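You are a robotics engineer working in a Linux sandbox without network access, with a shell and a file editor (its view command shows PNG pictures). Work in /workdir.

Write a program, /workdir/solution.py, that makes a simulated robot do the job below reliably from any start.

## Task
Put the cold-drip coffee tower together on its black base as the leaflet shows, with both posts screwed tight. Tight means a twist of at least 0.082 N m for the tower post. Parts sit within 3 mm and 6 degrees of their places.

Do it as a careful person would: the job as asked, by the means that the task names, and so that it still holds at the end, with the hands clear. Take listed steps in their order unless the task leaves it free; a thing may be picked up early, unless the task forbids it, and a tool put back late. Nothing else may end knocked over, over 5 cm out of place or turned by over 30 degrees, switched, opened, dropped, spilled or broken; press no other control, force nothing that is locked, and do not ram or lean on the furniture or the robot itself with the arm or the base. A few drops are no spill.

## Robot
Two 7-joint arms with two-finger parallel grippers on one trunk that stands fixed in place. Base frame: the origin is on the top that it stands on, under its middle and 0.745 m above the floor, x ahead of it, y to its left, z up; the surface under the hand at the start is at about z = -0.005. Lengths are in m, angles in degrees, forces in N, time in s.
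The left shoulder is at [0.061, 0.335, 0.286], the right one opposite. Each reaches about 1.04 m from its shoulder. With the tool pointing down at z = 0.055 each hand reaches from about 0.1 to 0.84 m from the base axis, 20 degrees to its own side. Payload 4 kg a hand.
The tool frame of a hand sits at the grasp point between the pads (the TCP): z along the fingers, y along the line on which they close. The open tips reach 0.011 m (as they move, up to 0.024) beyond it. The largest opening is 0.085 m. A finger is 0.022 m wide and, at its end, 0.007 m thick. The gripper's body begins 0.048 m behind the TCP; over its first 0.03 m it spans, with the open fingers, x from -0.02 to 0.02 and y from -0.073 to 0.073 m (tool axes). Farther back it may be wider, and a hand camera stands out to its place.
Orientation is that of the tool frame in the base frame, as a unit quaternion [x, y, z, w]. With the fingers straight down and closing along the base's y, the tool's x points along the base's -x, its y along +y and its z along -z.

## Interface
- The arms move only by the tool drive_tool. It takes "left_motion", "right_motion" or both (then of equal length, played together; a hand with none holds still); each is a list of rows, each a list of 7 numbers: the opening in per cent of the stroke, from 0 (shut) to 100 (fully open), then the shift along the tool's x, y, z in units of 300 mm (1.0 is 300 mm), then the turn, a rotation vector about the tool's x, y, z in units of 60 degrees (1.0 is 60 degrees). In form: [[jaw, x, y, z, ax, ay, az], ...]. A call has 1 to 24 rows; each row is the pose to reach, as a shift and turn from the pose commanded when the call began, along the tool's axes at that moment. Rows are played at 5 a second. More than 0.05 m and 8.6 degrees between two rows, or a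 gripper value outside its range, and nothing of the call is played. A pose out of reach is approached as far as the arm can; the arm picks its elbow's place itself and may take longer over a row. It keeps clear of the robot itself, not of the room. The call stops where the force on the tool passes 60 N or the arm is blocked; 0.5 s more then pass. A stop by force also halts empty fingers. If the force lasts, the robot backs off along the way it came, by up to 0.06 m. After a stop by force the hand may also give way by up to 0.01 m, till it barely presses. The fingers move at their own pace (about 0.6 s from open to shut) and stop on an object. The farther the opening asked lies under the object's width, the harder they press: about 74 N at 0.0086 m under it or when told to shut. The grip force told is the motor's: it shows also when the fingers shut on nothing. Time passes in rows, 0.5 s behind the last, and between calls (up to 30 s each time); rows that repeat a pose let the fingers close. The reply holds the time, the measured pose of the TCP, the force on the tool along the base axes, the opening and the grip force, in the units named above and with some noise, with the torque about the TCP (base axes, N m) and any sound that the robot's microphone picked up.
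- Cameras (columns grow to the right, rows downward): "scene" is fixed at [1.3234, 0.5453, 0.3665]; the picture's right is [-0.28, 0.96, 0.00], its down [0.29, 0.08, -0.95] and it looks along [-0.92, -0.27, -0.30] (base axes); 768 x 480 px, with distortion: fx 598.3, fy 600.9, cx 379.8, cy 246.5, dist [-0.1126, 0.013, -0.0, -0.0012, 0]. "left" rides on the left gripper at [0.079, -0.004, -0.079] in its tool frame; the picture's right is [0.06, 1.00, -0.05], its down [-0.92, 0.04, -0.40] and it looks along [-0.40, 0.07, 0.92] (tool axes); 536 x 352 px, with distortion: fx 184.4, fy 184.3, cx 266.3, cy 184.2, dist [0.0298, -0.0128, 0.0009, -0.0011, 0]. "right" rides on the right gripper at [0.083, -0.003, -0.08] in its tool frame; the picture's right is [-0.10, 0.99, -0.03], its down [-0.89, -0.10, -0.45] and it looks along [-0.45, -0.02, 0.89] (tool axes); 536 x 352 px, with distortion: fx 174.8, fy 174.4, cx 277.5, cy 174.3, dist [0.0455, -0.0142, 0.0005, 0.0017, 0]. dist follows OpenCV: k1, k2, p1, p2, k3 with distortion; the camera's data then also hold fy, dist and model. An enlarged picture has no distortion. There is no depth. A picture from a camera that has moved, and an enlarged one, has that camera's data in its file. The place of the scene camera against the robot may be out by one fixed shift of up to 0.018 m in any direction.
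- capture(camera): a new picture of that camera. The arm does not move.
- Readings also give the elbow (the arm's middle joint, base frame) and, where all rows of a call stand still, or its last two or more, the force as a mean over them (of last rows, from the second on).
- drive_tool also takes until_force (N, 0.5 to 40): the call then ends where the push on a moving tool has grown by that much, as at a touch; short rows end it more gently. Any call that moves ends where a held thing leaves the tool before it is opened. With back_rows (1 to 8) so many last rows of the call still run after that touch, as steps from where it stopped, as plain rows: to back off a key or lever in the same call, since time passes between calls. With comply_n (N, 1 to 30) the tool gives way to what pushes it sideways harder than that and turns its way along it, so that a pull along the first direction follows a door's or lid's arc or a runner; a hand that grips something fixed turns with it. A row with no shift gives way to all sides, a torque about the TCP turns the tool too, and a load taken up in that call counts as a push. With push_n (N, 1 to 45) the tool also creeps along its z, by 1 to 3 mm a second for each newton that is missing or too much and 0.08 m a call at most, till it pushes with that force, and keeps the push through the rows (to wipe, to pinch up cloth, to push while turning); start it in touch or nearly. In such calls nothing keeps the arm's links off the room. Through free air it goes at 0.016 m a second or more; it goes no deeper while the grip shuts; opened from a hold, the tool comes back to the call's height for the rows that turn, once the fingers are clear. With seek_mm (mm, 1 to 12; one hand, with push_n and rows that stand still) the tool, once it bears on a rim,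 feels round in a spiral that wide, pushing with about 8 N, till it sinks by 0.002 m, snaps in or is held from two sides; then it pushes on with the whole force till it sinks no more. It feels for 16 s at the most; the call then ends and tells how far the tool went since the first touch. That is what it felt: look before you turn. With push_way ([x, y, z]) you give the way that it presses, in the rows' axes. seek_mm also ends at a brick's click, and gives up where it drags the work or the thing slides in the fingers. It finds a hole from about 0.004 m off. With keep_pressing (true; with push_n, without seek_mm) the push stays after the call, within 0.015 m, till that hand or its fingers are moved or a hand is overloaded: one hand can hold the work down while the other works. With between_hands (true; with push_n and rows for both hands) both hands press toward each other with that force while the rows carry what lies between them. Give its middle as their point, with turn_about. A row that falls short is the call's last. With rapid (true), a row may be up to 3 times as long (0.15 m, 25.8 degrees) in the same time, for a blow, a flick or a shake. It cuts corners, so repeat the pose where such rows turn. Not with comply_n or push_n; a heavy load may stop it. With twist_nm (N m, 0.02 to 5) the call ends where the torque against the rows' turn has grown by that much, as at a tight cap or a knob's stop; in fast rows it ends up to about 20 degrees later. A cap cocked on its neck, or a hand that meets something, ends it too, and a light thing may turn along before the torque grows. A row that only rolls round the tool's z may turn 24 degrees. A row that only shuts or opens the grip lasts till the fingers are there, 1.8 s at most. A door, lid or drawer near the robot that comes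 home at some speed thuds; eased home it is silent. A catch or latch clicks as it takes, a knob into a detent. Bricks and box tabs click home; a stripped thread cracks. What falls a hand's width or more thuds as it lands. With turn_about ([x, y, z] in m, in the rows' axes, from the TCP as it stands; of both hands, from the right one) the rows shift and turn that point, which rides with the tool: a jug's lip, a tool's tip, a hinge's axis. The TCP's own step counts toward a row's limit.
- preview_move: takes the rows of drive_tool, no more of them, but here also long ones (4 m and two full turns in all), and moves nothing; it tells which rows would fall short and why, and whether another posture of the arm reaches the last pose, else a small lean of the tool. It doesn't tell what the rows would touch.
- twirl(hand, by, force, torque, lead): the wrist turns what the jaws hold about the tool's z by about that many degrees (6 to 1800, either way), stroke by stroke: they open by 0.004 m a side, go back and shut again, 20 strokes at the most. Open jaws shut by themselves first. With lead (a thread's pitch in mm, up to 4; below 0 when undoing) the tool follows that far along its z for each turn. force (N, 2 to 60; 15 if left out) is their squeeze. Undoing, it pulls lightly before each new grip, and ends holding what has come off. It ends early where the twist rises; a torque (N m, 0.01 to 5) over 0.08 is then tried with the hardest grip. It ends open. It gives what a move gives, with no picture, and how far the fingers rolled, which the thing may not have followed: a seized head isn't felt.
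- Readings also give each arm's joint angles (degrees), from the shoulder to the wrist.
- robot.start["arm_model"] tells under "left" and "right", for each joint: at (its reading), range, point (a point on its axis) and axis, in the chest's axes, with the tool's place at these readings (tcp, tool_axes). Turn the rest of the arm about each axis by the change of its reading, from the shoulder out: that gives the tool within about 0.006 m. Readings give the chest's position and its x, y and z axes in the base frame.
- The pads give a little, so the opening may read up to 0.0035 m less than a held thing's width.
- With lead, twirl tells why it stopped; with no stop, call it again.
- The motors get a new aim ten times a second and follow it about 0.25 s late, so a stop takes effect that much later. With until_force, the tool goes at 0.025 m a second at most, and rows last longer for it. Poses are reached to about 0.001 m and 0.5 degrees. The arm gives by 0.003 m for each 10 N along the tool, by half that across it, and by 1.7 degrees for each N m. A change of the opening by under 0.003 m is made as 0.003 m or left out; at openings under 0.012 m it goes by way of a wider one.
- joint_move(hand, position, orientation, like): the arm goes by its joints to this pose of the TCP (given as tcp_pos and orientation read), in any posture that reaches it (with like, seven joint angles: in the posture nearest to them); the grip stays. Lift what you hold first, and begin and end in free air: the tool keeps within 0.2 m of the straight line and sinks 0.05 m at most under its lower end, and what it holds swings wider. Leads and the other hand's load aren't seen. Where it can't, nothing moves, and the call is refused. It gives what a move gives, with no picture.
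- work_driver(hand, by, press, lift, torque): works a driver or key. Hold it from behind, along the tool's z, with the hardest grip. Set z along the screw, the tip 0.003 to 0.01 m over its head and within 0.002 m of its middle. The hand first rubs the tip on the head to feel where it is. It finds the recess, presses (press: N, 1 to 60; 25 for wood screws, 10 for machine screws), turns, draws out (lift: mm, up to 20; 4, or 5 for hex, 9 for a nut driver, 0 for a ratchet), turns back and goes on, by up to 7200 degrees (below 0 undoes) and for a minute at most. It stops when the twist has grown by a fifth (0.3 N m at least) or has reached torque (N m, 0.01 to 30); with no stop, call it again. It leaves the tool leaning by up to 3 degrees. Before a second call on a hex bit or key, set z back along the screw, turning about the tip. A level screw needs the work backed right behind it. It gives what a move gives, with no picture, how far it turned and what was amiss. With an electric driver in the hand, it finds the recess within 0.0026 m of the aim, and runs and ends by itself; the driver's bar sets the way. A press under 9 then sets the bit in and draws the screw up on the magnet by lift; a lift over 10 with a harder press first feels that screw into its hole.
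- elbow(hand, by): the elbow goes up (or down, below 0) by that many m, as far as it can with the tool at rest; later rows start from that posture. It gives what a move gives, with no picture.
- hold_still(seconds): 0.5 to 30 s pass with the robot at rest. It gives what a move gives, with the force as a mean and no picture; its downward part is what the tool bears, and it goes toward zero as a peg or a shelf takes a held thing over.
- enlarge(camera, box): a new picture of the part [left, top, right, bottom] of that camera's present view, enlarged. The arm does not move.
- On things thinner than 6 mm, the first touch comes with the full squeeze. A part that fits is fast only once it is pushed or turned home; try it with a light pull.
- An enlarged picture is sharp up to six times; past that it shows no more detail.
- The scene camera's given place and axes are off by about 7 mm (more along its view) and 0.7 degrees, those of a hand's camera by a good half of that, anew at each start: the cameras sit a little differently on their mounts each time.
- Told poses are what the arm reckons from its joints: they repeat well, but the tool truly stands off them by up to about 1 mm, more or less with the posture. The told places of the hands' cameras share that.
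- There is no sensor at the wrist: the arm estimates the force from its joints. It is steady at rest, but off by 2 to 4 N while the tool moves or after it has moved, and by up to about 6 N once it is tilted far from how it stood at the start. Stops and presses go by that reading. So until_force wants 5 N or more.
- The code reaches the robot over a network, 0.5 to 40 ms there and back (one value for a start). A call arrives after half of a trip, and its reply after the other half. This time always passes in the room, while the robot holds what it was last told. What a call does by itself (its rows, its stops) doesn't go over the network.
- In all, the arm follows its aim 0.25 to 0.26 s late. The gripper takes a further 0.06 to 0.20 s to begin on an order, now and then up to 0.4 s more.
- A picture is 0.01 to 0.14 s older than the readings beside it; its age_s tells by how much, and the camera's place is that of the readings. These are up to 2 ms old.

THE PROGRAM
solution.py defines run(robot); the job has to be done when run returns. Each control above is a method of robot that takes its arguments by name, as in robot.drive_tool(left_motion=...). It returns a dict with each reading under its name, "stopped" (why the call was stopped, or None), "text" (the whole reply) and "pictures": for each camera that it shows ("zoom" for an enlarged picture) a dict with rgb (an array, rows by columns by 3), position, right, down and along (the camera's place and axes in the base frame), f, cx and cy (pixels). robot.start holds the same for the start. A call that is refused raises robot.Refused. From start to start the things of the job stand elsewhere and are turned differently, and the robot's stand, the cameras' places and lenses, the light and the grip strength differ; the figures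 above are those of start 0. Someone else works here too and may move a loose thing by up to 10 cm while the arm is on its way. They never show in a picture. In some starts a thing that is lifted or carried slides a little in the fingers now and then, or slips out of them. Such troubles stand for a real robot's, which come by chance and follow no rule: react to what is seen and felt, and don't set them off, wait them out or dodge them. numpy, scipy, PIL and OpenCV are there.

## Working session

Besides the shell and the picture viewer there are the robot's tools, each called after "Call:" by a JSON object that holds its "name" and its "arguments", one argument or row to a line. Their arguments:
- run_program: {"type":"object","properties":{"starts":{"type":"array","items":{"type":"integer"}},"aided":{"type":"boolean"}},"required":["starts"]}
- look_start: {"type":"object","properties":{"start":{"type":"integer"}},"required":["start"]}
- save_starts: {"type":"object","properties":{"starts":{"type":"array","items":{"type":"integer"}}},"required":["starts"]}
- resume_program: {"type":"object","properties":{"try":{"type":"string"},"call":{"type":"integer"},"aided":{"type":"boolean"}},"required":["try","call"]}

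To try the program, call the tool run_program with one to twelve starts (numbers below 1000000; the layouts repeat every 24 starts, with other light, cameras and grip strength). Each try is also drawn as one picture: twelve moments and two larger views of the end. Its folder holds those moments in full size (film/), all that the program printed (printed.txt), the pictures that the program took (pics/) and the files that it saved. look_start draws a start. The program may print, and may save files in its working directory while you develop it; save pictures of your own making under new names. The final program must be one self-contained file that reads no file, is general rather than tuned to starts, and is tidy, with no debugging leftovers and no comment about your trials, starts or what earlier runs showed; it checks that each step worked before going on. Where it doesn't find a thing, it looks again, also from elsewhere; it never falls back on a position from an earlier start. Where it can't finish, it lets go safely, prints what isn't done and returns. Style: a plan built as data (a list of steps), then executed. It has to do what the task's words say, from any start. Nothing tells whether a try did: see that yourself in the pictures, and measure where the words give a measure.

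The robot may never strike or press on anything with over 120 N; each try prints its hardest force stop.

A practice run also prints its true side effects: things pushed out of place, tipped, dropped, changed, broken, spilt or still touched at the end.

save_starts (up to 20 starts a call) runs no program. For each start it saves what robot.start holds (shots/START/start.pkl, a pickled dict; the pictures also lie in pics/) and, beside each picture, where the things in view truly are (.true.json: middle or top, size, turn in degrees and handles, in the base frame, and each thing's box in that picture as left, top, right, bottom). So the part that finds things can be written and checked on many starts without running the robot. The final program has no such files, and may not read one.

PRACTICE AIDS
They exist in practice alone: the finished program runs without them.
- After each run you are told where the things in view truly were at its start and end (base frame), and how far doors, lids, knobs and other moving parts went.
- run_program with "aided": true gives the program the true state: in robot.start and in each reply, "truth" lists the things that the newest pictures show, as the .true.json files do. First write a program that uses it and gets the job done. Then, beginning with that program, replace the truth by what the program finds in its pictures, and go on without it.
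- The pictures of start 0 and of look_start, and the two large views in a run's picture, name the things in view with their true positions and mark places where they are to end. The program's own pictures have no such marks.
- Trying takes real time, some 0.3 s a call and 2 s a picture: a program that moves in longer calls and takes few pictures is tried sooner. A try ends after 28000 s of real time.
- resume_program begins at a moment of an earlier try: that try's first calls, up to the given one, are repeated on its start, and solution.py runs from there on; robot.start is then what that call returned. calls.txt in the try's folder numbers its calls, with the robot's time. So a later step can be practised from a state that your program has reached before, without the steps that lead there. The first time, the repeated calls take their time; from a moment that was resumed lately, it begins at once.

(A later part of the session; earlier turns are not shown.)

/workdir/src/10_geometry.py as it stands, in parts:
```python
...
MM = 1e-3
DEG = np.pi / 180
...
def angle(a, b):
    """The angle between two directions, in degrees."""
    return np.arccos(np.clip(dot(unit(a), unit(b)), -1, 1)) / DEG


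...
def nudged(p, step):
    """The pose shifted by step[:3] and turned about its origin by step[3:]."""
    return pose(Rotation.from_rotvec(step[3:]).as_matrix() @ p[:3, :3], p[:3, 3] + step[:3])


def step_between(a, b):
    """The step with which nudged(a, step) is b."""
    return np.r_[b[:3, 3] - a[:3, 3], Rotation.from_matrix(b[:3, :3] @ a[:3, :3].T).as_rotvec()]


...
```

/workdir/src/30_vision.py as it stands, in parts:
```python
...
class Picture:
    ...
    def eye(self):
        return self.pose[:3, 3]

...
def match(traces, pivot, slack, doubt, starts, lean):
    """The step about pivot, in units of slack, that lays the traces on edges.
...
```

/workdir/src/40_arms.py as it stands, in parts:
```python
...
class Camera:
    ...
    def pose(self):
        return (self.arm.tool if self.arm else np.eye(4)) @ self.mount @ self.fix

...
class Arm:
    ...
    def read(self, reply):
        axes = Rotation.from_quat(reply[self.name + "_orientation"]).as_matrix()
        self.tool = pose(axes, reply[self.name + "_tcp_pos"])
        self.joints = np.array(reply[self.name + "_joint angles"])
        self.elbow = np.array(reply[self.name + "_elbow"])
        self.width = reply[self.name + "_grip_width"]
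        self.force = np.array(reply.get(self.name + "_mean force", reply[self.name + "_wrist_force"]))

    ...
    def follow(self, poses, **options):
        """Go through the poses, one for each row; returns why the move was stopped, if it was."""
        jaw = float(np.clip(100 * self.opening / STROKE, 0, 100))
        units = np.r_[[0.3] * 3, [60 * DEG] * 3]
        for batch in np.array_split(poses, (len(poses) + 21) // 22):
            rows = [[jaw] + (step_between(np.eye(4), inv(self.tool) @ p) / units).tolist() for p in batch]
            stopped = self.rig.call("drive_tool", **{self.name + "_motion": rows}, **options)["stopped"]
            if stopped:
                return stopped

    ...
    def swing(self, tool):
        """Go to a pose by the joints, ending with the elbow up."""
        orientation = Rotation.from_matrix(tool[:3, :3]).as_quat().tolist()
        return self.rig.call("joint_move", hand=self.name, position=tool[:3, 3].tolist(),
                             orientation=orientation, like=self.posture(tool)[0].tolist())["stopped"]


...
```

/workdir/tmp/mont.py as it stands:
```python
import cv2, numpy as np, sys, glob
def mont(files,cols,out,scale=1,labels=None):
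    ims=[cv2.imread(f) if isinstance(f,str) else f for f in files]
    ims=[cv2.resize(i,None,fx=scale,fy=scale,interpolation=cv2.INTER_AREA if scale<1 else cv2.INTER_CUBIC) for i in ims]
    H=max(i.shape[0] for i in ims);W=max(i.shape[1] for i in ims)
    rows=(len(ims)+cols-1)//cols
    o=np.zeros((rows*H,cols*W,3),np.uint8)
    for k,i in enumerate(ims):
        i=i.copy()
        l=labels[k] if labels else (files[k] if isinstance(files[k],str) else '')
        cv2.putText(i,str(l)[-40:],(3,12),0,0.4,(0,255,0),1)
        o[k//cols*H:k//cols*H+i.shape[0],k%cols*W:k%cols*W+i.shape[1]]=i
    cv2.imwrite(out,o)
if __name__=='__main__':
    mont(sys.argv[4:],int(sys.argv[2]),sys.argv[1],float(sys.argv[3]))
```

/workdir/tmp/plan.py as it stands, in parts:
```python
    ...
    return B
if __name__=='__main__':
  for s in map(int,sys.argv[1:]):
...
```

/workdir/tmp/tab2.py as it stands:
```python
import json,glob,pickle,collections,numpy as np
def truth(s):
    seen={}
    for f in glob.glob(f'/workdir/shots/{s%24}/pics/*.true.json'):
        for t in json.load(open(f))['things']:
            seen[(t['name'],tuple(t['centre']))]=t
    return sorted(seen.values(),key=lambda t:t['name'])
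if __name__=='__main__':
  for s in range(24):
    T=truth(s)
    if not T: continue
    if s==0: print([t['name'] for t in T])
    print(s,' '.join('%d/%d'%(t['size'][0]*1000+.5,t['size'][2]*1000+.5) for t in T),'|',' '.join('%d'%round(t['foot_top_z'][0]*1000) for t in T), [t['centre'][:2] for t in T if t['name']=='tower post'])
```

```bash
cd /workdir && for s in 2 3 18; do echo == $s; grep -v -e found -e '  off' runs/010_start$s/log.txt | grep '^\[' | cut -c1-220; done
```

```text
== 2
[78 77s 138r] scale 97.22
[78 77s 138r] first post right 0 0.53
[80 112s 155r]   sight 0.76 0.88 1.09 [1.2 0.4 0.2]
[84 117s 159r]   sight 0.78 0.90 1.11 [-1.5 -0.2  0.4]
[89 121s 163r]   grip 13.20 12.83
[92 127s 169r]   anchor right 0.70 0.30 [-0.01  0.97  0.46  0.01 -0.01  0.04]
[93 127s 170r]   anchor scene 0.57 0.44 [ 0.15  0.38  0.2  -0.    0.   -0.  ]
[93 127s 170r]   held 0.65 0.92 [ 0.25 -0.31 -0.52  0.03  0.03 -0.  ]
[98 130s 173r]   anchor right 0.66 0.27 [-0.02  0.68  0.4   0.01 -0.    0.02]
[99 130s 174r]   anchor scene 0.58 0.42 [ 0.18  0.4   0.14 -0.    0.   -0.  ]
[99 130s 174r]   held 0.66 0.93 [ 0.12 -0.13 -0.14 -0.04 -0.11  0.  ]
[100 134s 179r]   rim 13.90 5.10 None [ 0.3 -4.1  2. ] [-0.53 -0.79  0.    0.33 -0.01  0.01]
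[101 135s 183r]   seat 5.00 stopped in row 5 (right hand): the force on the tool changed by as much as was asked; the commanded pose now lies on the row's line, as far along as the tool got [ 1.  -2.5  2.4]
[102 135s 184r]   anchor right 0.68 0.25 [-0.6   1.32  0.44  0.    0.   -0.13]
[103 135s 185r]   anchor scene 0.56 0.47 [ 0.15  0.42  0.29 -0.    0.   -0.  ]
[103 135s 185r]   held 0.67 0.94 [-0.18 -0.47  0.03  0.07  0.11 -0.  ]
[104 206s 298r]   twirl 2.27 None
[105 269s 391r]   twirl 0.37 the twist at the wrist rose to the torque asked for
[108 272s 394r]   anchor right 0.32 0.37 [-3.4  -1.83  0.13 -0.    0.   -0.12]
[109 272s 395r]   anchor scene 0.34 0.50 [-0.6  -1.19 -0.07 -0.    0.   -0.  ]
[109 272s 395r]   sits 0.64 1.08 [ 0.16  1.37  0.56  0.19  0.57 -0.  ]
[109 272s 395r] second post right 0 0.24
[111 276s 398r]   sight 0.76 0.89 1.05 [ 1.3  0.2 -0. ]
[114 280s 401r]   sight 0.79 0.90 1.10 [-1.7  0.   0.5]
[119 284s 405r]   grip 13.20 12.83
[122 290s 413r]   anchor right 0.36 0.40 [-4.07 -1.57  0.16  0.    0.    0.16]
[123 290s 414r]   anchor scene 0.28 0.62 [-0.69 -1.33 -0.02 -0.    0.   -0.  ]
[123 290s 414r]   held 0.69 0.54 [ 2.95  0.61 -1.68 -0.01  0.81  0.  ]
[128 294s 417r]   anchor right 0.43 0.36 [-4.24 -1.4   0.06  0.    0.    0.2 ]
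[129 294s 418r]   anchor scene 0.27 0.50 [-0.95 -1.26  1.18 -0.    0.   -0.  ]
[129 294s 418r]   held 0.65 0.55 [-1.9   0.1   0.08  0.01 -0.82 -0.  ]
[130 296s 422r]   rim 13.90 15.07 stopped in row 7 (right hand): the force on the tool changed by as much as was asked; the commanded pose now lies on the row's line, as far along as the tool got [ 1.5 -0.3  2. ] [-0.51 
[131 313s 463r]   seek 14.67 None [ 1.31 -0.71  9.2 ] [ 1.49  1.04  0.    0.56 -0.03 -1.01]
[132 314s 465r]   down 14.77 stopped in row 3 (right hand): the force on the tool changed by as much as was asked; the commanded pose now lies on the row's line, as far along as the tool got [ 1.6 -1.8  3.1]
[133 316s 468r]   seat 14.77 stopped in row 5 (right hand): the force on the tool changed by as much as was asked; the commanded pose now lies on the row's line, as far along as the tool got [ 1.  -0.7  2.7]
[134 316s 469r]   anchor right 0.26 0.37 [-1.61 -0.89  0.06 -0.    0.    0.06]
[134 316s 469r] Traceback (most recent call last):
== 3
[76 74s 145r] scale 100.26
[76 74s 145r] first post right 0 0.54
[78 109s 162r]   sight 0.80 0.90 1.15 [ 0.2 -0.3  0.4]
[81 113s 165r]   sight 0.80 0.90 1.13 [-0.2  0.1  0.2]
[86 117s 169r]   grip 13.60 13.23
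[89 123s 176r]   anchor right 0.72 0.38 [ 0.14  0.15  0.29 -0.    0.   -0.02]
[90 123s 177r]   anchor scene 0.52 0.59 [ 0.27  0.35 -0.28  0.    0.   -0.  ]
[90 123s 177r]   held 0.69 1.04 [ 0.54 -0.1   0.45  0.11  0.09  0.  ]
[95 126s 180r]   anchor right 0.70 0.38 [-0.17  0.52  0.41  0.   -0.    0.07]
[96 126s 181r]   anchor scene 0.53 0.67 [ 0.45  0.68 -0.34  0.    0.   -0.  ]
[96 126s 181r]   held 0.68 1.08 [ 0.61 -0.21 -0.12  0.06  0.1   0.  ]
[97 130s 186r]   rim 14.34 4.45 None [ 0.2 -0.7 -0.6] [-0.64  0.37  0.    0.14 -0.06 -0.13]
[98 131s 191r]   seat 4.35 stopped in row 5 (right hand): the force on the tool changed by as much as was asked; the commanded pose now lies on the row's line, as far along as the tool got [-0.1 -0.4  2.1]
[99 131s 191r]   anchor right 0.70 0.38 [-0.38  1.28  0.37 -0.    0.   -0.23]
[100 131s 192r]   anchor scene 0.50 0.70 [ 0.26  0.75  0.19  0.    0.   -0.  ]
[100 131s 192r]   held 0.65 1.09 [-0.31  0.56  0.62 -0.19  0.08 -0.  ]
[101 195s 304r]   twirl 1.44 None
[102 261s 414r]   twirl -0.36 the twist at the wrist rose to the torque asked for
[105 264s 417r]   anchor right 0.48 0.40 [-0.39  0.29 -0.13 -0.   -0.   -0.04]
[106 264s 418r]   anchor scene 0.40 0.70 [-0.25 -0.18  0.4   0.    0.   -0.  ]
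[106 264s 418r]   sits 0.67 1.25 [ 0.39  1.56  0.53  0.17  0.12 -0.  ]
[106 264s 418r] second post right 0 0.25
[108 268s 421r]   sight 0.79 0.90 1.12 [0.2 0.  0.5]
[111 272s 424r]   sight 0.79 0.90 1.13 [-0.3 -0.   0.1]
[112 273s 425r]   grip 13.60 13.23
[115 278s 432r]   anchor right 0.35 0.42 [-2.4  -0.04  0.21  0.    0.01  0.03]
[116 278s 433r]   anchor scene 0.36 0.71 [-0.16 -0.24  0.14  0.    0.   -0.  ]
[116 278s 433r]   held 0.75 0.94 [ 0.8   0.77 -0.74 -0.08 -0.13 -0.  ]
[121 282s 437r]   anchor right 0.50 0.43 [-3.87  1.    0.04 -0.    0.    0.1 ]
[122 282s 437r]   anchor scene 0.34 0.70 [-0.12 -0.19  0.09  0.    0.   -0.  ]
[122 282s 437r]   held 0.68 1.05 [-0.59  0.09 -0.22 -0.05  0.06 -0.  ]
[123 284s 441r]   rim 14.34 14.93 stopped in row 6 (right hand): the force on the tool changed by as much as was asked; the commanded pose now lies on the row's line, as far along as the tool got [ 0.7 -1.2  2. ] [ 0.45 
[124 301s 479r]   seek 15.33 None [ 0.68 -0.76  8.69] [-1.55  1.9   0.   -0.25 -0.6  -1.18]
[125 302s 482r]   down 14.83 stopped in row 4 (right hand): the force on the tool changed by as much as was asked; the commanded pose now lies on the row's line, as far along as the tool got [ 2.4 -2.1  0.8]
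[126 305s 488r]   seat 5.23 stopped in row 14 (right hand): the force on the tool changed by as much as was asked; the commanded pose now lies on the row's line, as far along as the tool got [ 1.9 -4.6  0.6]
[127 305s 488r]   anchor right 0.52 0.40 [-1.91  0.56  0.1  -0.    0.   -0.11]
[128 305s 489r]   anchor scene 0.42 0.72 [-0.39 -0.33  0.58  0.    0.   -0.  ]
[128 305s 489r]   held 0.67 1.07 [ 0.7   0.18  1.09 -0.05  0.4   0.  ]
[129 367s 577r]   twirl 2.64 None
[130 433s 665r]   twirl 1.34 the twist at the wrist rose to the torque asked for
[133 436s 668r]   anchor right 0.29 0.44 [ 0.27  2.38 -0.13 -0.    0.   -0.04]
[133 436s 668r] Traceback (most recent call last):
== 18
[71 76s 144r] scale 92.59
[71 76s 144r] first post right 0 0.53
[73 111s 161r]   sight 0.81 0.89 1.15 [0.6 0.1 0.2]
[76 115s 164r]   sight 0.82 0.89 1.14 [-0.3 -0.  -0.2]
[81 119s 168r]   grip 12.50 12.22
[84 125s 176r]   anchor right 0.71 0.39 [-0.9   0.42 -0.2  -0.01  0.02 -0.06]
[85 125s 177r]   anchor scene 0.29 0.34 [-0.12  0.02  0.22 -0.    0.    0.  ]
[85 125s 177r]   held 0.74 0.55 [ 1.44  0.69 -1.7   0.05  0.17 -0.  ]
[90 129s 181r]   anchor right 0.70 0.33 [-0.82  0.34 -0.14 -0.01  0.02 -0.05]
[91 129s 182r]   anchor scene 0.26 0.43 [ 0.32  1.34 -0.26 -0.    0.    0.  ]
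[91 129s 182r]   held 0.75 0.55 [ 0.25 -0.01 -1.2   0.02 -0.15  0.  ]
[92 131s 185r]   rim 13.24 15.80 stopped in row 6 (right hand): the force on the tool changed by as much as was asked; the commanded pose now lies on the row's line, as far along as the tool got [1.7 1.  1.7] [-0.33 -0.1
[93 148s 233r]   seek 15.50 None [1.1  0.39 7.28] [-2.63  1.66  0.   -0.12 -0.57 -1.1 ]
[94 149s 237r]   down 15.50 stopped in row 4 (right hand): the force on the tool changed by as much as was asked; the commanded pose now lies on the row's line, as far along as the tool got [ 1.4 -0.6  1.7]
[95 151s 241r]   seat 15.50 stopped in row 5 (right hand): the force on the tool changed by as much as was asked; the commanded pose now lies on the row's line, as far along as the tool got [ 2.1 -0.1  2.7]
[96 151s 241r]   anchor right 0.68 0.32 [-0.99  0.5  -0.19 -0.01  0.02 -0.04]
[97 151s 242r]   anchor scene 0.26 0.45 [ 0.13  0.75 -0.06 -0.    0.    0.  ]
[97 151s 242r]   held 0.77 0.55 [ 2.17 -1.25 -1.11  0.34  0.55 -0.  ]
[98 170s 265r]   twirl 14.08 the grip shut on nothing
[101 173s 268r]   anchor right 0.76 0.36 [-0.29 -0.03 -0.16  0.   -0.    0.03]
[102 173s 269r]   anchor scene 0.25 0.53 [ 0.34  1.56 -0.26 -0.    0.    0.  ]
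[102 173s 269r]   sits 0.21 0.71 [-1.45  7.61 -0.02  2.59  0.62 -0.01]
[102 173s 269r] second post right 0 0.30
[104 177s 271r]   sight 0.79 0.89 1.10 [0.4 0.2 0.2]
[107 181s 274r]   sight 0.80 0.89 1.08 [-0.1 -0.  -0. ]
[108 182s 276r]   grip 12.50 12.22
[111 188s 282r]   anchor right 0.61 0.41 [-0.62 -0.38  0.09 -0.01  0.02 -0.25]
[112 188s 282r]   anchor scene 0.22 0.53 [ 0.17  1.34  0.02 -0.    0.    0.  ]
[112 188s 282r]   held 0.74 0.55 [ 1.13  0.16 -1.23 -0.05 -0.   -0.  ]
[117 191s 286r]   anchor right 0.63 0.45 [-0.74 -0.03  0.02 -0.    0.02 -0.25]
[118 191s 287r]   anchor scene 0.22 0.51 [ 0.37  1.97 -0.22 -0.    0.    0.  ]
[118 191s 287r]   held 0.77 0.56 [ 0.37 -0.02 -1.62 -0.05 -0.18 -0.  ]
[119 195s 293r]   rim 13.24 5.77 stopped in row 14 (right hand): the force on the tool changed by as much as was asked; the commanded pose now lies on the row's line, as far along as the tool got [ 1.1 -1.5  2.2] [ 0.7  
[120 197s 296r]   seat 5.77 stopped in row 5 (right hand): the force on the tool changed by as much as was asked; the commanded pose now lies on the row's line, as far along as the tool got [ 0.5 -1.1  1.8]
[121 197s 297r]   anchor right 0.63 0.44 [-0.5  -0.07  0.05 -0.    0.02 -0.26]
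[122 197s 298r]   anchor scene 0.22 0.52 [ 0.81  0.79 -1.29 -0.    0.    0.  ]
[122 197s 298r]   held 0.78 0.56 [-0.3   0.09 -1.35 -0.03 -0.38  0.  ]
[123 256s 399r]   twirl 5.23 None
[124 307s 478r]   twirl 5.03 the twist at the wrist rose to the torque asked for
[127 310s 480r]   anchor right 0.67 0.35 [-0.05 -0.07  0.17  0.    0.    0.08]
[128 310s 481r]   anchor scene 0.20 0.55 [ 0.03  1.1   0.2  -0.    0.    0.  ]
[128 310s 481r]   sits 0.63 0.70 [ 0.3   0.05  1.38  0.04  0.23 -0.  ]
[128 310s 482r] cork pad right 0 4.85
[130 314s 484r]   sight 0.84 1.00 0.87 [ 0.5 -0.1  0.1]
[133 316s 486r]   sight 0.84 1.00 0.91 [ 0.  -0.  -0.1]
[138 320s 489r]   grip 53.40 53.52
[141 327s 495r]   anchor right 0.75 0.75 [-0.44  0.16 -0.16  0.   -0.   -0.11]
[142 327s 496r]   anchor scene 0.33 0.64 [ 0.29  1.49 -0.17 -0.    0.    0.  ]
[142 327s 496r]   held 0.51 1.62 [-0.67  0.43  1.35  0.03 -0.83  0.  ]
[145 332s 500r]   anchor right 0.53 0.34 [ 0.07  0.8  -0.41 -0.   -0.    0.01]
[146 332s 501r]   anchor scene 0.27 0.65 [ 0.26  1.73 -0.07 -0.    0.    0.  ]
[146 332s 501r]   held 0.86 0.78 [ 1.08  0.11 -1.16  0.01  0.65 -0.  ]
[151 335s 504r]   anchor right 0.54 0.25 [-0.05  0.09  0.24  0.   -0.    0.08]
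[152 335s 504r]   anchor scene 0.28 0.66 [ 0.24  1.46 -0.09 -0.    0.    0.  ]
[152 335s 504r]   held 0.86 0.79 [ 0.15  0.   -0.14  0.02  0.17 -0.  ]
[153 338s 508r]   rim 3.70 -0.09 None [2.1 1.5 5.5] [-0.4  -0.54 -0.    0.07  0.18 -0.41]
[156 341s 511r]   anchor right 0.57 0.20 [ 0.13  0.96 -0.03  0.01  0.   -0.06]
[157 341s 512r]   anchor scene 0.29 0.69 [ 0.21  1.33 -0.06 -0.    0.    0.  ]
[157 341s 512r]   sits 0.85 1.00 [-0.72 -0.37 -0.37 -0.05  0.05  0.  ]
[157 341s 513r] tamper left -7 1.26
[162 357s 521r]   sight 0.66 1.00 0.85 [ 0.   0.2 -0. ]
[165 359s 523r]   sight 0.68 1.00 0.88 [-0.  -0.3  0.2]
[170 363s 526r]   grip 25.70 25.74
[174 371s 534r]   anchor left 0.78 0.63 [ 0.47 -0.26 -0.29  0.02  0.02 -0.05]
[175 371s 535r]   anchor scene 0.28 0.55 [-0.42 -0.48  0.65 -0.    0.    0.  ]
[175 371s 535r]   held 0.69 0.85 [-0.23  0.15  0.93  0.03  0.12 -0.  ]
[177 375s 539r]   anchor left 0.67 0.28 [ 0.95 -0.64 -0.44  0.01  0.02  0.07]
[178 375s 539r]   anchor scene 0.22 0.50 [-0.05  0.27  0.15 -0.    0.    0.  ]
[178 375s 539r]   held 0.67 0.85 [ 0.24 -0.04 -0.47  0.01 -0.14 -0.  ]
[183 378s 543r]   anchor left 0.66 0.26 [ 0.59 -0.42  0.44 -0.    0.01 -0.16]
[184 378s 543r]   anchor scene 0.23 0.48 [-0.2  -0.02  0.36 -0.    0.    0.  ]
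[184 378s 543r]   held 0.67 0.85 [ 0.17  0.03 -0.37 -0.03 -0.18  0.  ]
[185 382s 547r]   rim 5.37 1.07 stopped in row 12 (left hand): the force on the tool changed by as much as was asked; the commanded pose now lies on the row's line, as far along as the tool got [-0.1 -1.6  1.4] [-0.29  0
[186 383s 550r]   seat 1.07 stopped in row 5 (left hand): the force on the tool changed by as much as was asked; the commanded pose now lies on the row's line, as far along as the tool got [-0.4 -1.3  1.4]
[189 386s 553r]   anchor left 0.65 0.31 [ 0.67 -0.5  -0.22 -0.01  0.    0.13]
[190 386s 554r]   anchor scene 0.24 0.52 [ 0.01  0.87  0.19 -0.    0.    0.  ]
[190 386s 554r]   sits 0.62 0.92 [-0.75 -0.2   1.75 -0.31 -0.48 -0.  ]
[190 386s 554r] carafe right 0 2.37
[195 405s 565r]   sight 0.61 1.00 1.12 [ 0.7 -0.3 -0.7]
[198 407s 566r]   sight 0.62 1.00 1.13 [-0.1  0.  -0. ]
[202 411s 569r]   grip 49.90 49.81
[206 420s 577r]   anchor right 0.73 0.70 [-0.23  0.27  0.27  0.    0.   -0.  ]
[207 420s 578r]   anchor scene 0.28 0.55 [-0.08  0.6   0.28 -0.    0.    0.  ]
[207 420s 578r]   held 0.66 0.92 [ 0.13  0.41 -0.14 -0.08 -0.4   0.  ]
[210 424s 583r]   anchor right 0.59 0.38 [-0.09 -0.04 -0.61 -0.01  0.   -0.02]
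[211 424s 584r]   anchor scene 0.26 0.37 [ 0.08  1.07  0.11 -0.    0.    0.  ]
[211 424s 584r]   held 0.62 0.39 [-0.09 -0.05  0.11  0.    0.23 -0.  ]
[216 431s 600r]   anchor right 0.48 0.29 [-3.65 -0.3   0.33  0.01  0.02 -0.17]
[217 431s 601r]   anchor scene 0.23 0.48 [-0.58  2.    1.53 -0.    0.    0.  ]
[217 431s 601r]   held 0.66 0.52 [-0.01 -0.05  0.1  -0.02  0.1  -0.  ]
[218 432s 605r]   rim 1.85 16.96 stopped in row 5 (right hand): the force on the tool changed by as much as was asked; the commanded pose now lies on the row's line, as far along as the tool got [-0.2  1.9  0.9] [ 6.52  
[219 450s 642r]   seek 16.86 None [3.77 2.71 8.59] [ 6.52  4.1   0.   -1.7  -0.4  -3.29]
[220 451s 645r]   down 16.46 stopped in row 4 (right hand): the force on the tool changed by as much as was asked; the commanded pose now lies on the row's line, as far along as the tool got [0.7 1.1 1.4]
[221 452s 649r]   seat 16.76 stopped in row 5 (right hand): the force on the tool changed by as much as was asked; the commanded pose now lies on the row's line, as far along as the tool got [0.6 2.1 1.8]
[221 452s 649r] Traceback (most recent call last):
```

```bash
cd /workdir && grep -A1 twirl runs/010_start3/replies.txt | cut -c1-900 | head -12; grep '  off' runs/010_start3/log.txt | head -30
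```

```text
[101] twirl {'hand': 'right', 'by': 1800, 'force': 20, 'torque': 0.12, 'lead': 1.0} 
    t: 194.8 | left_tcp_pos: [0.2702, 0.6199, 0.3991] | left_orientation: [0.866, 0.5, 0.002, -0.002] | left_wrist_force: [0.4, -0.6, -1.6] | left_mean force: [0.43, -0.67, -1.6] | left_moment: [0.13, -0.01, 0.04] | left_grip_width: 0.0851 | left_grasp_force: 0.1 | left_joint angles: [-63.6, 6.2, -10.8, 83.2, 1.3, 90.5, -7.2] | left_elbow: [0.0752, 0.3721, 0.704] | right_tcp_pos: [0.3857, -0.0268, 0.2474] | right_orientation: [-0.069, 0.998, 0.001, -0.002] | right_wrist_force: [1.1, -0.9, -0.6] | right_mean force: [1.01, -0.84, -0.66] | right_moment: [0.28, -0.04, -0.29] | right_grip_width: 0.0212 | right_grasp_force: 0.0 | right_joint angles: [89.0, 41.0, 82.3, 92.6, -41.0, 83.2, -175.2] | right_elbow: [0.076, -0.049, 0.599] | chest position: [-0.0001, 0.0001, 0.2857] | chest axes: [[1.0, 0.0, 0.0], [0.0, 1.0, 0.0], [0.0, 0.0, 1.0]] | fingers rolled: 810.0 | strokes: 6
[102] twirl {'hand': 'right', 'by': 1800, 'force': 20, 'torque': 0.12, 'lead': 1.0} 
    t: 260.7 | left_tcp_pos: [0.2702, 0.6199, 0.3991] | left_orientation: [0.866, 0.5, 0.002, -0.002] | left_wrist_force: [0.4, -0.6, -1.6] | left_mean force: [0.42, -0.57, -1.61] | left_moment: [0.12, 0.0, 0.04] | left_grip_width: 0.0851 | left_grasp_force: 0.0 | left_joint angles: [-63.5, 6.2, -10.7, 83.2, 1.3, 90.5, -7.1] | left_elbow: [0.0752, 0.3721, 0.704] | right_tcp_pos: [0.3845, -0.0257, 0.2456] | right_orientation: [0.982, -0.189, -0.001, 0.001] | right_wrist_force: [1.1, -1.0, -0.5] | right_mean force: [1.04, -0.92, -0.54] | right_moment: [0.48, -0.21, 0.03] | right_grip_width: 0.0212 | right_grasp_force: 0.1 | right_joint angles: [65.7, 23.3, 32.8, 91.9, -13.4, 68.8, -51.9] | right_elbow: [0.1362, -0.1779, 0.6709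] | chest position: [-0.0001, 0.0001, 0.2857] | chest axes: [[1.0, 0.0, 0.0], [0.0, 1.0, 0.0], [0.0, 0.0, 1.0]] | fingers rolled: 605.0 | strokes: 6 | stopped: the tw
--
[129] twirl {'hand': 'right', 'by': 1800, 'force': 20, 'torque': 0.12, 'lead': 1.0} 
    t: 366.7 | left_tcp_pos: [0.2702, 0.6199, 0.3991] | left_orientation: [0.866, 0.5, 0.002, -0.002] | left_wrist_force: [0.3, -0.6, -1.7] | left_mean force: [0.28, -0.54, -1.69] | left_moment: [0.12, -0.03, 0.03] | left_grip_width: 0.0851 | left_grasp_force: 0.1 | left_joint angles: [-63.4, 6.2, -10.6, 83.2, 1.3, 90.5, -7.1] | left_elbow: [0.0752, 0.3721, 0.704] | right_tcp_pos: [0.4646, -0.1324, 0.2481] | right_orientation: [0.01, 1.0, 0.0, -0.002] | right_wrist_force: [1.0, 0.2, 0.8] | right_mean force: [0.84, -0.1, 0.97] | right_moment: [0.21, -0.12, -0.01] | right_grip_width: 0.02 | right_grasp_force: 0.1 | right_joint angles: [68.1, 34.8, 70.0, 91.2, -33.3, 77.9, -175.1] | right_elbow: [0.16, -0.1061, 0.6282] | chest position: [-0.0001, 0.0001, 0.2857] | chest axes: [[1.0, 0.0, 0.0], [0.0, 1.0, 0.0], [0.0, 0.0, 1.0]] | fingers rolled: 800.0 | strokes: 5
[130] twirl {'hand': 'right', 'by': 1800, 'force': 20, 'torque': 0.12, 'lead': 1.0} 
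    t: 432.9 | left_tcp_pos: [0.2702, 0.6199, 0.3991] | left_orientation: [0.866, 0.5, 0.002, -0.002] | left_wrist_force: [0.3, -0.5, -1.9] | left_mean force: [0.23, -0.48, -1.91] | left_moment: [0.1, -0.03, 0.05] | left_grip_width: 0.0851 | left_grasp_force: 0.1 | left_joint angles: [-63.3, 6.2, -10.5, 83.2, 1.3, 90.5, -7.1] | left_elbow: [0.0752, 0.3721, 0.704] | right_tcp_pos: [0.4634, -0.1327, 0.2468] | right_orientation: [0.912, -0.41, -0.005, 0.0] | right_wrist_force: [1.0, -2.4, -0.7] | right_mean force: [0.98, -2.31, -0.66] | right_moment: [0.62, -0.17, 0.08] | right_grip_width: 0.0212 | right_grasp_force: 0.1 | right_joint angles: [53.4, 25.4, 41.2, 91.0, -17.8, 70.6, -57.3] | right_elbow: [0.1748, -0.186, 0.6639] | chest position: [-0.0001, 0.0001, 0.2857] | chest axes: [[1.0, 0.0, 0.0], [0.0, 1.0, 0.0], [0.0, 0.0, 1.0]] | fingers rolled: 640.0 | strokes: 6 | stopped: the twist
[78 109s 162r]    off [-0.15 -0.28 -6.48  0.04 -0.09 -0.04]
[79 109s 163r]    off [ 0.12  0.37  0.53  0.18 -0.12 -0.11]
[81 113s 165r]    off [ 0.32 -0.21  0.2  -0.26  0.13 -0.06]
[82 114s 166r]    off [-0.62 -0.05 -0.33  0.27 -0.21  0.  ]
[83 114s 166r]    off [ 0.18 -0.45 -0.43 -0.22  0.09  0.  ]
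[84 115s 167r]    off [ 0.08  0.65 -0.43  0.26 -0.1   0.34]
[90 123s 177r]    off [ 19.64   3.22 -12.81   0.2    0.11   0.03]
[91 124s 178r]    off [-0.15  0.49  0.7   0.26  0.02  0.13]
[92 125s 179r]    off [ 0.75 -0.21 -0.5  -0.25  0.3  -0.35]
[93 126s 179r]    off [-0.55 -0.21 -0.3  -0.03 -0.49  0.13]
[108 268s 421r]    off [-0.39 -0.29 -7.03  0.06  0.13 -0.03]
[109 268s 421r]    off [-0.1   0.04  0.47 -0.09 -0.47  0.03]
[111 272s 424r]    off [-0.06 -0.07  0.16  0.13  0.06 -0.06]
[116 278s 433r]    off [ 18.12  -3.01 -15.09  -0.02   0.21  -0.29]
[117 280s 434r]    off [-0.21  1.08  1.03 -0.02  0.02  0.19]
[118 280s 435r]    off [ 0.49 -0.42 -1.07  0.06  0.1   0.19]
[119 281s 436r]    off [-0.31 -0.32 -0.17 -0.13 -0.21 -0.29]
```

```bash
cd /workdir && cat > tmp/cmd.py <<'E'
from lib import *
import re,ast
def parse(run):
    L=open(glob.glob(f'/workdir/runs/{run}/replies.txt')[0]).read().split('\n'); out=[]
    for a,b in zip(L[::2],L[1::2]):
        m=re.match(r'\[(\d+)\] (\w+) (.*)',a); k=eval(m[3].replace('np.float64','')); r={}
        for it in b.strip().split(' | '):
            n,_,v=it.partition(': ')
            try: r[n]=ast.literal_eval(v)
            except Exception: r[n]=v
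        out.append((int(m[1]),m[2],k,r))
    return out
if __name__=='__main__':
    C={}
    for n,name,k,r in parse(sys.argv[1]):
        h=k.get('hand') or ('left' if 'left_motion' in k else 'right'); M=pose(Rotation.from_quat(r[h+'_orientation']).as_matrix(),r[h+'_tcp_pos']); row=''
        if name=='joint_move': C[h]=pose(Rotation.from_quat(k['orientation']).as_matrix(),k['position'])
        elif name=='drive_tool' and h in C and 'stopped' not in r:
            row=np.array(k[h+'_motion'][1][1:]); C[h]=C[h]@nudged(np.eye(4),row*([MM]*3+[DEG]*3))
        else: C[h]=M
        if int(sys.argv[2])<=n<=int(sys.argv[3]): print(n,h[0],name[:5],r['t'],np.round(row,1) if len(row) else '','err',step_between(C[h],M)/([MM]*3+[DEG]*3),r[h+'_joint angles'],'S'*('stopped' in r))
E
mv tmp/cmd.py tmp/cmds.py; cd tmp; python cmds.py 010_start18 72 92;  python cmds.py 010_start18 129 175
```

```text
72 r drive 111.0 [-196.4 -465.1  123.9   -0.     0.1  -71.8] err [ 0.37 -0.41 -0.36 -0.05  0.02 -0.06] [14.2, 31.2, 3.7, 70.0, -1.8, 78.9, 1.0] 
74 r drive 111.8 [ 0.4 -0.6  7.2  0.1  0.2 -0.1] err [ 0.04 -0.42 -0.6  -0.2   0.15 -0.17] [14.2, 31.5, 3.7, 70.9, -1.8, 77.8, 1.0] 
75 r drive 114.9 [ 0.2 -0.1 63.8  0.1  0.1 -0.1] err [ 0.19 -0.51 -0.37  0.12  0.18 -0.28] [13.8, 34.1, 3.2, 78.4, -2.3, 67.5, 1.4] 
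77 r drive 115.7 [-0.4  0.1  0.5 -0.3  0.  -0.1] err [ 0.61 -0.05  0.22 -0.05  0.32  0.11] [14.1, 34.2, 3.3, 78.3, -1.8, 67.6, 1.5] 
78 r drive 116.5 [-0.7  0.3  0.5  0.2  0.1  0.4] err [ 0.28  0.22 -0.19  0.19 -0.26 -0.01] [14.0, 33.7, 3.2, 79.4, -2.1, 66.3, 1.2] 
79 r drive 117.2 [ 0.3  0.3 -0.4 -0.1 -0.6 -0.1] err [-0.24  0.29 -0.5  -0.09 -0.19 -0.12] [14.2, 34.1, 3.4, 78.6, -1.9, 67.4, 1.0] 
80 r drive 118.0 [ 0.5  0.2 -0.3  0.3  0.1 -0.1] err [ 0.43  0.15 -0.72 -0.36 -0.24 -0.23] [14.1, 34.2, 3.4, 78.4, -1.9, 67.5, 1.1] 
81 r drive 118.9 [ 0.  0. -0. -0. -0.  0.] err [ 0.23 -0.35 -0.72  0.2  -0.07  0.12] [13.6, 34.2, 3.1, 78.3, -2.3, 67.6, 1.9] 
82 r drive 120.6 [ -0.1  -0.3 -55.   -0.   -0.    0. ] err [ 0.26  0.16  0.48  0.08 -0.08  0.13] [13.7, 31.8, 3.1, 71.8, -2.0, 76.6, 1.5] 
83 r drive 125.2 [-133.5 -233.9    7.3    0.2    0.6  119.9] err [-0.05 -0.28 -0.13 -0.04  0.26  0.11] [61.6, 24.1, 27.8, 88.3, -11.5, 70.6, -139.9] 
86 r drive 126.5 [ -1.  -18.6  16.2   0.2  -0.3  -0. ] err [ 0.27 -0.02 -0.96  0.1  -0.01  0.1 ] [59.3, 26.0, 27.6, 88.8, -12.6, 67.8, -137.2] 
87 r drive 127.3 [ 0.3  0.3 -0.9 -0.2  0.2  0. ] err [ 0.55  0.16 -0.12  0.21 -0.25  0.14] [59.4, 25.8, 27.6, 88.7, -12.5, 68.0, -137.3] 
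88 r drive 128.0 [ 0.3  0.2  0.8 -0.2  0.2  0. ] err [ 0.24 -0.65 -0.57 -0.08  0.07  0.18] [59.2, 26.3, 27.6, 88.3, -12.6, 68.7, -137.2] 
89 r drive 128.8 [-0.9 -0.  -0.4  0.2 -0.4  0. ] err [-0.17 -0.17 -0.02  0.03 -0.16  0.22] [59.5, 25.8, 27.6, 88.8, -12.5, 67.9, -137.4] 
92 r drive 130.7 [-0.2 -0.6 13.9 -0.2  0.4  0. ] err [-0.47 -0.17 11.65  0.36 -0.32  0.1 ] [59.3, 26.0, 27.5, 88.9, -12.7, 67.7, -137.2] 
129 r drive 314.4 [  58.6 -122.6  254.6   -0.4    1.   -39.4] err [ 0.9  -0.69 -0.7  -0.24 -0.18  0.02] [31.4, 57.4, -5.8, 63.4, 5.9, 59.4, -3.3] 
131 r drive 315.2 [-0.2 -0.9  7.6  0.2  0.1 -0. ] err [ 0.32 -1.21 -0.73 -0.43 -0.11 -0.13] [31.5, 57.9, -5.8, 63.9, 6.0, 58.5, -3.4] 
132 r drive 316.4 [ 0.6  0.1 10.6  0.2  0.  -0.1] err [ 0.97 -0.92 -0.56 -0.13 -0.27 -0.17] [31.1, 58.7, -6.0, 64.4, 5.8, 56.9, -3.2] 
134 r drive 317.1 [-0.3 -0.   0.4 -0.3 -0.3 -0. ] err [ 1.06 -0.67 -0.47 -0.23 -0.36 -0.17] [31.5, 58.9, -5.7, 63.9, 6.0, 57.5, -3.4] 
135 r drive 317.9 [-0.6  0.2 -0.   0.2 -0.1 -0. ] err [-0.06 -0.99 -0.31 -0.24  0.08 -0.2 ] [31.2, 59.0, -6.0, 63.7, 5.8, 58.0, -3.1] 
136 r drive 318.6 [ 1.1  0.4  0.2 -0.2  0.4 -0. ] err [ 0.12 -0.62 -0.26 -0.39 -0.13 -0.24] [31.5, 58.9, -5.7, 63.9, 6.0, 57.5, -3.4] 
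137 r drive 319.4 [-0.4  0.2  0.1  0.2 -0.1 -0. ] err [ 1.1  -0.75 -0.4   0.03 -0.28 -0.25] [31.1, 58.7, -5.9, 64.3, 5.9, 57.0, -3.1] 
138 r drive 320.5 [-0.  0.  0. -0. -0.  0.] err [ 0.9  -0.45 -0.2   0.03 -0.28 -0.25] [31.1, 58.7, -6.0, 64.3, 5.8, 57.0, -3.1] 
139 r drive 322.2 [  0.3  -0.2 -55.   -0.   -0.    0. ] err [-0.07 -0.57 -0.4   0.03 -0.28 -0.25] [31.0, 54.5, -6.3, 62.5, 5.5, 63.0, -2.8] 
140 r drive 327.0 [-138.6    1.3 -220.3   -0.8    0.6  132.4] err [ 0.12 -0.45 -0.36 -0.23 -0.18 -0.08] [50.0, 25.7, 26.1, 76.4, -10.6, 80.6, -122.2] 
143 r drive 328.0 [ 0.4  1.8 -0.   0.   0.6  0.4] err [ 0.08  0.22 -0.66 -0.07 -0.18  0.  ] [50.5, 25.8, 26.3, 76.3, -10.2, 80.9, -123.1] 
144 r drive 331.7 [ -4.2   0.7 232.4  -0.    0.1  -0. ] err [ 0.48 -0.64 -0.81 -0.14  0.13 -0.13] [47.5, 41.3, 21.1, 97.1, -17.9, 45.8, -116.8] 
147 r drive 332.9 [-2.4 -1.1 16.2  0.2 -0.7 -0.3] err [ 0.67 -0.68 -0.7  -0.28  0.17 -0.39] [46.8, 42.9, 20.1, 97.7, -19.0, 43.2, -115.9] 
148 r drive 333.6 [ 0.   0.5  0.2  0.1 -0.2 -0.2] err [ 0.4  -0.95 -0.52 -0.49 -0.19 -0.23] [47.1, 42.7, 20.2, 98.3, -18.8, 42.4, -115.7] 
149 r drive 334.4 [-0.3 -0.2  0.2 -0.4 -0.2  0.2] err [ 0.53 -1.33 -0.25 -0.17 -0.1  -0.07] [46.3, 42.6, 19.6, 98.2, -19.3, 42.6, -115.0] 
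150 r drive 335.1 [-0.4  0.2  0.3  0.1  0.3  0.2] err [ 0.96 -0.1   0.12 -0.27 -0.06  0.17] [46.9, 42.9, 20.0, 97.6, -18.9, 43.2, -115.7] 
153 r drive 337.9 [ 1.3  0.1  9.   0.  -0.3  0.2] err [ 0.43 -0.48  1.85 -0.21  0.15 -0.25] [46.3, 43.4, 19.5, 98.4, -19.7, 41.8, -115.2] 
154 r drive 339.6 [ 0.  0. -0.  0.  0.  0.] err [ 0.23 -0.58  1.85 -0.21  0.15 -0.25] [46.2, 43.3, 19.5, 98.5, -19.8, 41.7, -115.1] 
155 r drive 340.8 [  0.2  -0.  -25.7   0.    0.    0. ] err [ 0.   -0.48  0.11 -0.14  0.06 -0.09] [47.0, 40.9, 20.6, 97.8, -18.7, 44.8, -115.9] 
158 r drive 344.9 [ 180.4  -70.5 -267.6   -0.1   -0.   -10.2] err [-1.43 -0.28  0.28 -0.17 -0.05 -0.08] [28.9, 20.0, 27.6, 78.2, -9.0, 83.9, -90.0] 
159 r drive 348.2 [363.3 246.3 -62.   -0.   -0.3 -28.1] err [-1.5   1.03  0.85 -0.03 -0.27 -0.09] [-19.9, 6.0, 39.6, 84.3, -4.1, 91.1, -0.7] 
160 l drive 352.8 [-307.   432.5   60.5    4.1   -3.4   90.7] err [-0.21 -0.16 -0.42  0.22  0.2   0.05] [0.1, 33.0, -47.8, 65.9, 23.4, 95.7, -11.8] 
161 l drive 356.6 [ 19.6 267.9 243.8   3.2  -1.6  35.9] err [-0.84 -0.1  -0.1  -0.09  0.29 -0.13] [31.3, 54.3, -47.9, 80.9, 39.8, 69.9, -18.2] 
163 l drive 357.4 [ 0.8  0.1  8.5  0.2 -0.2 -0.2] err [-1.06  0.1  -0.47  0.07 -0.13 -0.2 ] [32.1, 54.8, -47.0, 81.4, 40.5, 69.0, -19.0] 
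164 l drive 359.1 [ 2.9 -0.3 26.8 -0.5 -0.1 -0.1] err [-1.18 -0.09 -0.54  0.16 -0.2  -0.4 ] [32.4, 57.1, -45.7, 82.2, 41.5, 66.2, -19.4] 
166 l drive 359.9 [ 0.4  0.  -0.6 -0.   0.2 -0.2] err [-0.83  0.66  0.06 -0.12 -0.03 -0.02] [31.9, 56.8, -45.8, 82.6, 41.3, 65.6, -19.8] 
167 l drive 360.7 [ 0.3  0.4  0.8  0.2 -0.3  0.3] err [-1.08 -0.4  -0.41 -0.03 -0.09 -0.21] [32.5, 57.1, -45.6, 82.0, 41.4, 66.3, -19.4] 
168 l drive 361.4 [-0.9 -0.6 -0.4 -0.1  0.  -0.2] err [-0.94 -0.26  0.32  0.05 -0.15 -0.31] [32.4, 56.9, -45.7, 82.2, 41.4, 66.3, -19.4] 
169 l drive 362.1 [ 0.2  0.2  0.7 -0.1  0.  -0.1] err [-0.99 -0.02 -0.36  0.15 -0.26  0.16] [32.4, 57.0, -45.5, 82.2, 41.3, 66.1, -19.8] 
170 l drive 363.3 [ 0.  0.  0. -0. -0. -0.] err [-0.99 -0.02 -0.36  0.15 -0.26  0.16] [32.4, 57.0, -45.5, 82.2, 41.3, 66.1, -19.8] 
171 l drive 365.0 [ -6.8  -0.2 -54.6  -0.   -0.   -0. ] err [-0.44  0.13 -0.46  0.27  0.36  0.03] [31.1, 53.3, -48.8, 79.2, 38.5, 72.9, -17.5] 
172 l drive 368.0 [  34.1 -138.6 -253.9   28.1   20.3   63. ] err [-0.3   0.18 -0.17 -0.2  -0.13  0.12] [9.0, 39.0, -71.6, 72.4, 52.0, 70.7, 55.9] 
173 l drive 371.0 [-50.4 116.7 -24.6 -17.2  12.5  75. ] err [-0.35 -0.05 -0.18 -0.25  0.17 -0.15] [-0.3, 46.4, -88.5, 74.7, 52.3, 94.8, 130.9] 
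```

View /workdir/runs/010_start18/film.png

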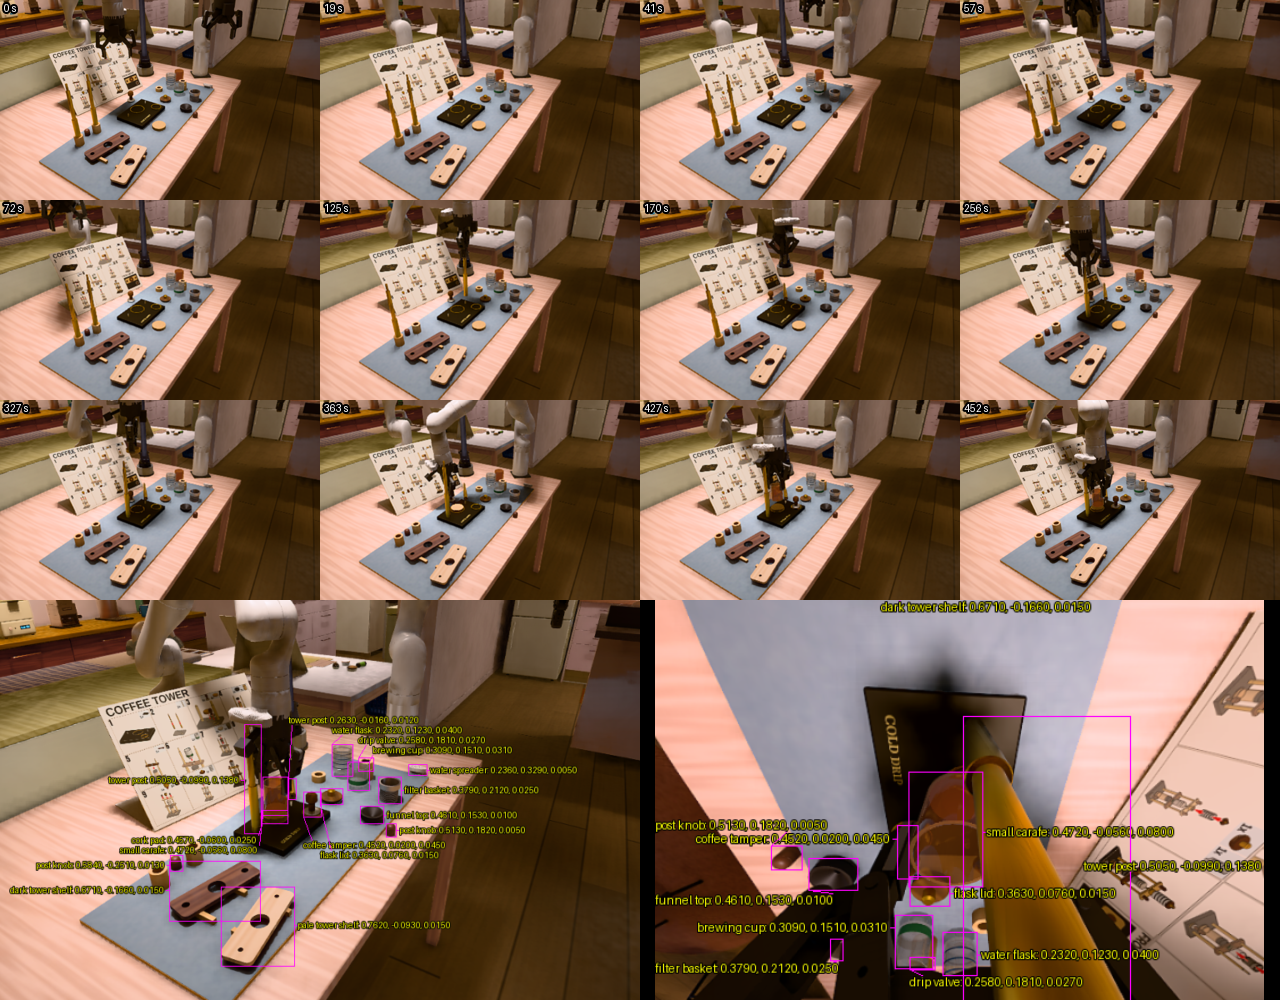

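```bash
cd /workdir/tmp && cat > t.py <<'E'
from cmds import *
import matplotlib
R=[]
for s in (2,3,18):
    for n,name,k,r in parse(f'010_start{s}'):
        if name=='drive_tool' and 'stopped' not in r and len(k)==1:
            h='left' if 'left_motion' in k else 'right'; R.append((s,n,h,np.array(r[h+'_tcp_pos'])/MM,Rotation.from_quat(r[h+'_orientation'])))
for s,n,h,p,q in R:
    if s==18 and (72<=n<=92 or 129<=n<=152): print(n,h[0],p,np.round(q.as_quat(),3).tolist(),q.as_euler('xyz',degrees=True))
for h in ('left','right'):
  P=np.array([r[3] for r in R if r[2]==h]); E=np.array([r[4].as_euler('xyz',degrees=True) for r in R if r[2]==h])
  for nm,X,qs in (('pos',P,np.arange(0.4,2.5,0.0002)),('eul',E,np.arange(0.25,1.5,0.0001))):
    for a in range(3):
        c=np.exp(2j*np.pi*X[:,a,None]/qs).mean(0); i=abs(c).argmax(); print(h,nm,a,len(X),'%.4f %.2f phase %.2f'%(qs[i],abs(c[i]),np.angle(c[i])/2/np.pi))
E
sed -i '/matplotlib/d' t.py; python t.py
```

```text
72 r [ 574.7 -219.   274.9] [0.995, 0.102, -0.001, 0.001] [179.9    0.13  11.71]
74 r [ 574.6 -218.4  267.5] [0.995, 0.102, -0.001, 0.001] [179.9    0.13  11.71]
77 r [ 575. -218.  204.] [0.994, 0.106, -0.001, 0.001] [179.9    0.13  12.17]
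78 r [ 574.1 -218.2  203.1] [0.995, 0.102, 0.005, -0.002] [-179.83   -0.59   11.71]
79 r [ 573.9 -218.4  203.2] [0.995, 0.102, -0.001, 0.002] [179.78   0.14  11.71]
80 r [ 575.1 -218.6  203.3] [0.995, 0.102, 0.0, 0.002] [179.77   0.02  11.71]
81 r [ 574.9 -219.1  203.3] [0.994, 0.105, -0.001, -0.003] [-179.65    0.08   12.06]
82 r [ 575.  -218.4  259.5] [0.994, 0.105, -0.001, -0.002] [-179.76    0.09   12.06]
83 r [395.7 -17.6 252.7] [-0.589, 0.808, -0.001, -0.001] [-179.97   -0.16 -107.82]
86 r [414.1 -22.1 235.7] [-0.589, 0.808, -0.001, 0.005] [-179.57    0.4  -107.82]
87 r [414.  -22.1 237.4] [-0.589, 0.808, -0.001, 0.005] [-179.57    0.4  -107.82]
88 r [413.4 -23.1 236.1] [-0.589, 0.808, -0.001, -0.001] [-179.97   -0.16 -107.82]
89 r [413.3 -21.8 237.1] [-0.589, 0.808, -0.001, 0.005] [-179.57    0.4  -107.82]
129 r [576.8  18.8  44. ] [0.956, 0.295, 0.001, 0.002] [179.75  -0.04  34.3 ]
131 r [575.5  18.9  36.4] [0.956, 0.294, 0.0, 0.002] [179.78   0.07  34.19]
134 r [576.5  19.6  25.7] [0.955, 0.295, 0.001, 0.002] [179.75  -0.04  34.33]
135 r [575.   18.8  25.9] [0.956, 0.295, -0.004, -0.001] [-179.76    0.4    34.3 ]
136 r [576.3  19.5  25.8] [0.956, 0.295, 0.001, 0.002] [179.75  -0.04  34.3 ]
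137 r [577.1  19.   25.6] [0.955, 0.295, 0.002, -0.003] [-179.74   -0.32   34.33]
138 r [576.9  19.3  25.8] [0.955, 0.295, 0.002, -0.003] [-179.74   -0.32   34.33]
139 r [576.2  19.2  80.6] [0.955, 0.295, 0.002, -0.003] [-179.74   -0.32   34.33]
140 r [463.6 -61.8 300.7] [-0.657, 0.754, -0.005, -0.003] [-179.79   -0.64  -97.87]
143 r [461.7 -61.3 300.4] [-0.655, 0.756, -0.008, -0.006] [-179.76   -1.12  -98.19]
144 r [461.6 -62.3  67.8] [-0.654, 0.756, -0.007, -0.009] [179.93  -1.31 -98.27]
147 r [463.2 -60.4  51.7] [-0.654, 0.756, -0.005, -0.004] [-179.87   -0.72  -98.28]
148 r [462.4 -60.6  51.7] [-0.657, 0.754, -0.008, -0.001] [-179.38   -0.69  -97.87]
149 r [462.8 -60.7  51.8] [-0.657, 0.754, -0.002, -0.001] [-179.9    -0.24  -97.87]
150 r [463.1 -59.1  51.9] [-0.657, 0.753, -0.005, -0.003] [-179.79   -0.64  -97.79]
left pos 0 46 1.0908 0.37 phase 0.33
left pos 1 46 1.3848 0.42 phase -0.38
left pos 2 46 1.3314 0.41 phase -0.32
left eul 0 46 1.4619 0.62 phase -0.01
left eul 1 46 0.4915 0.40 phase -0.38
left eul 2 46 0.6486 0.47 phase -0.49
right pos 0 140 0.4418 0.24 phase -0.38
right pos 1 140 2.3448 0.29 phase 0.17
right pos 2 140 0.5874 0.27 phase 0.04
right eul 0 140 1.4984 0.80 phase 0.02
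right eul 1 140 1.4999 0.48 phase -0.05
right eul 2 140 0.5045 0.37 phase 0.07
```

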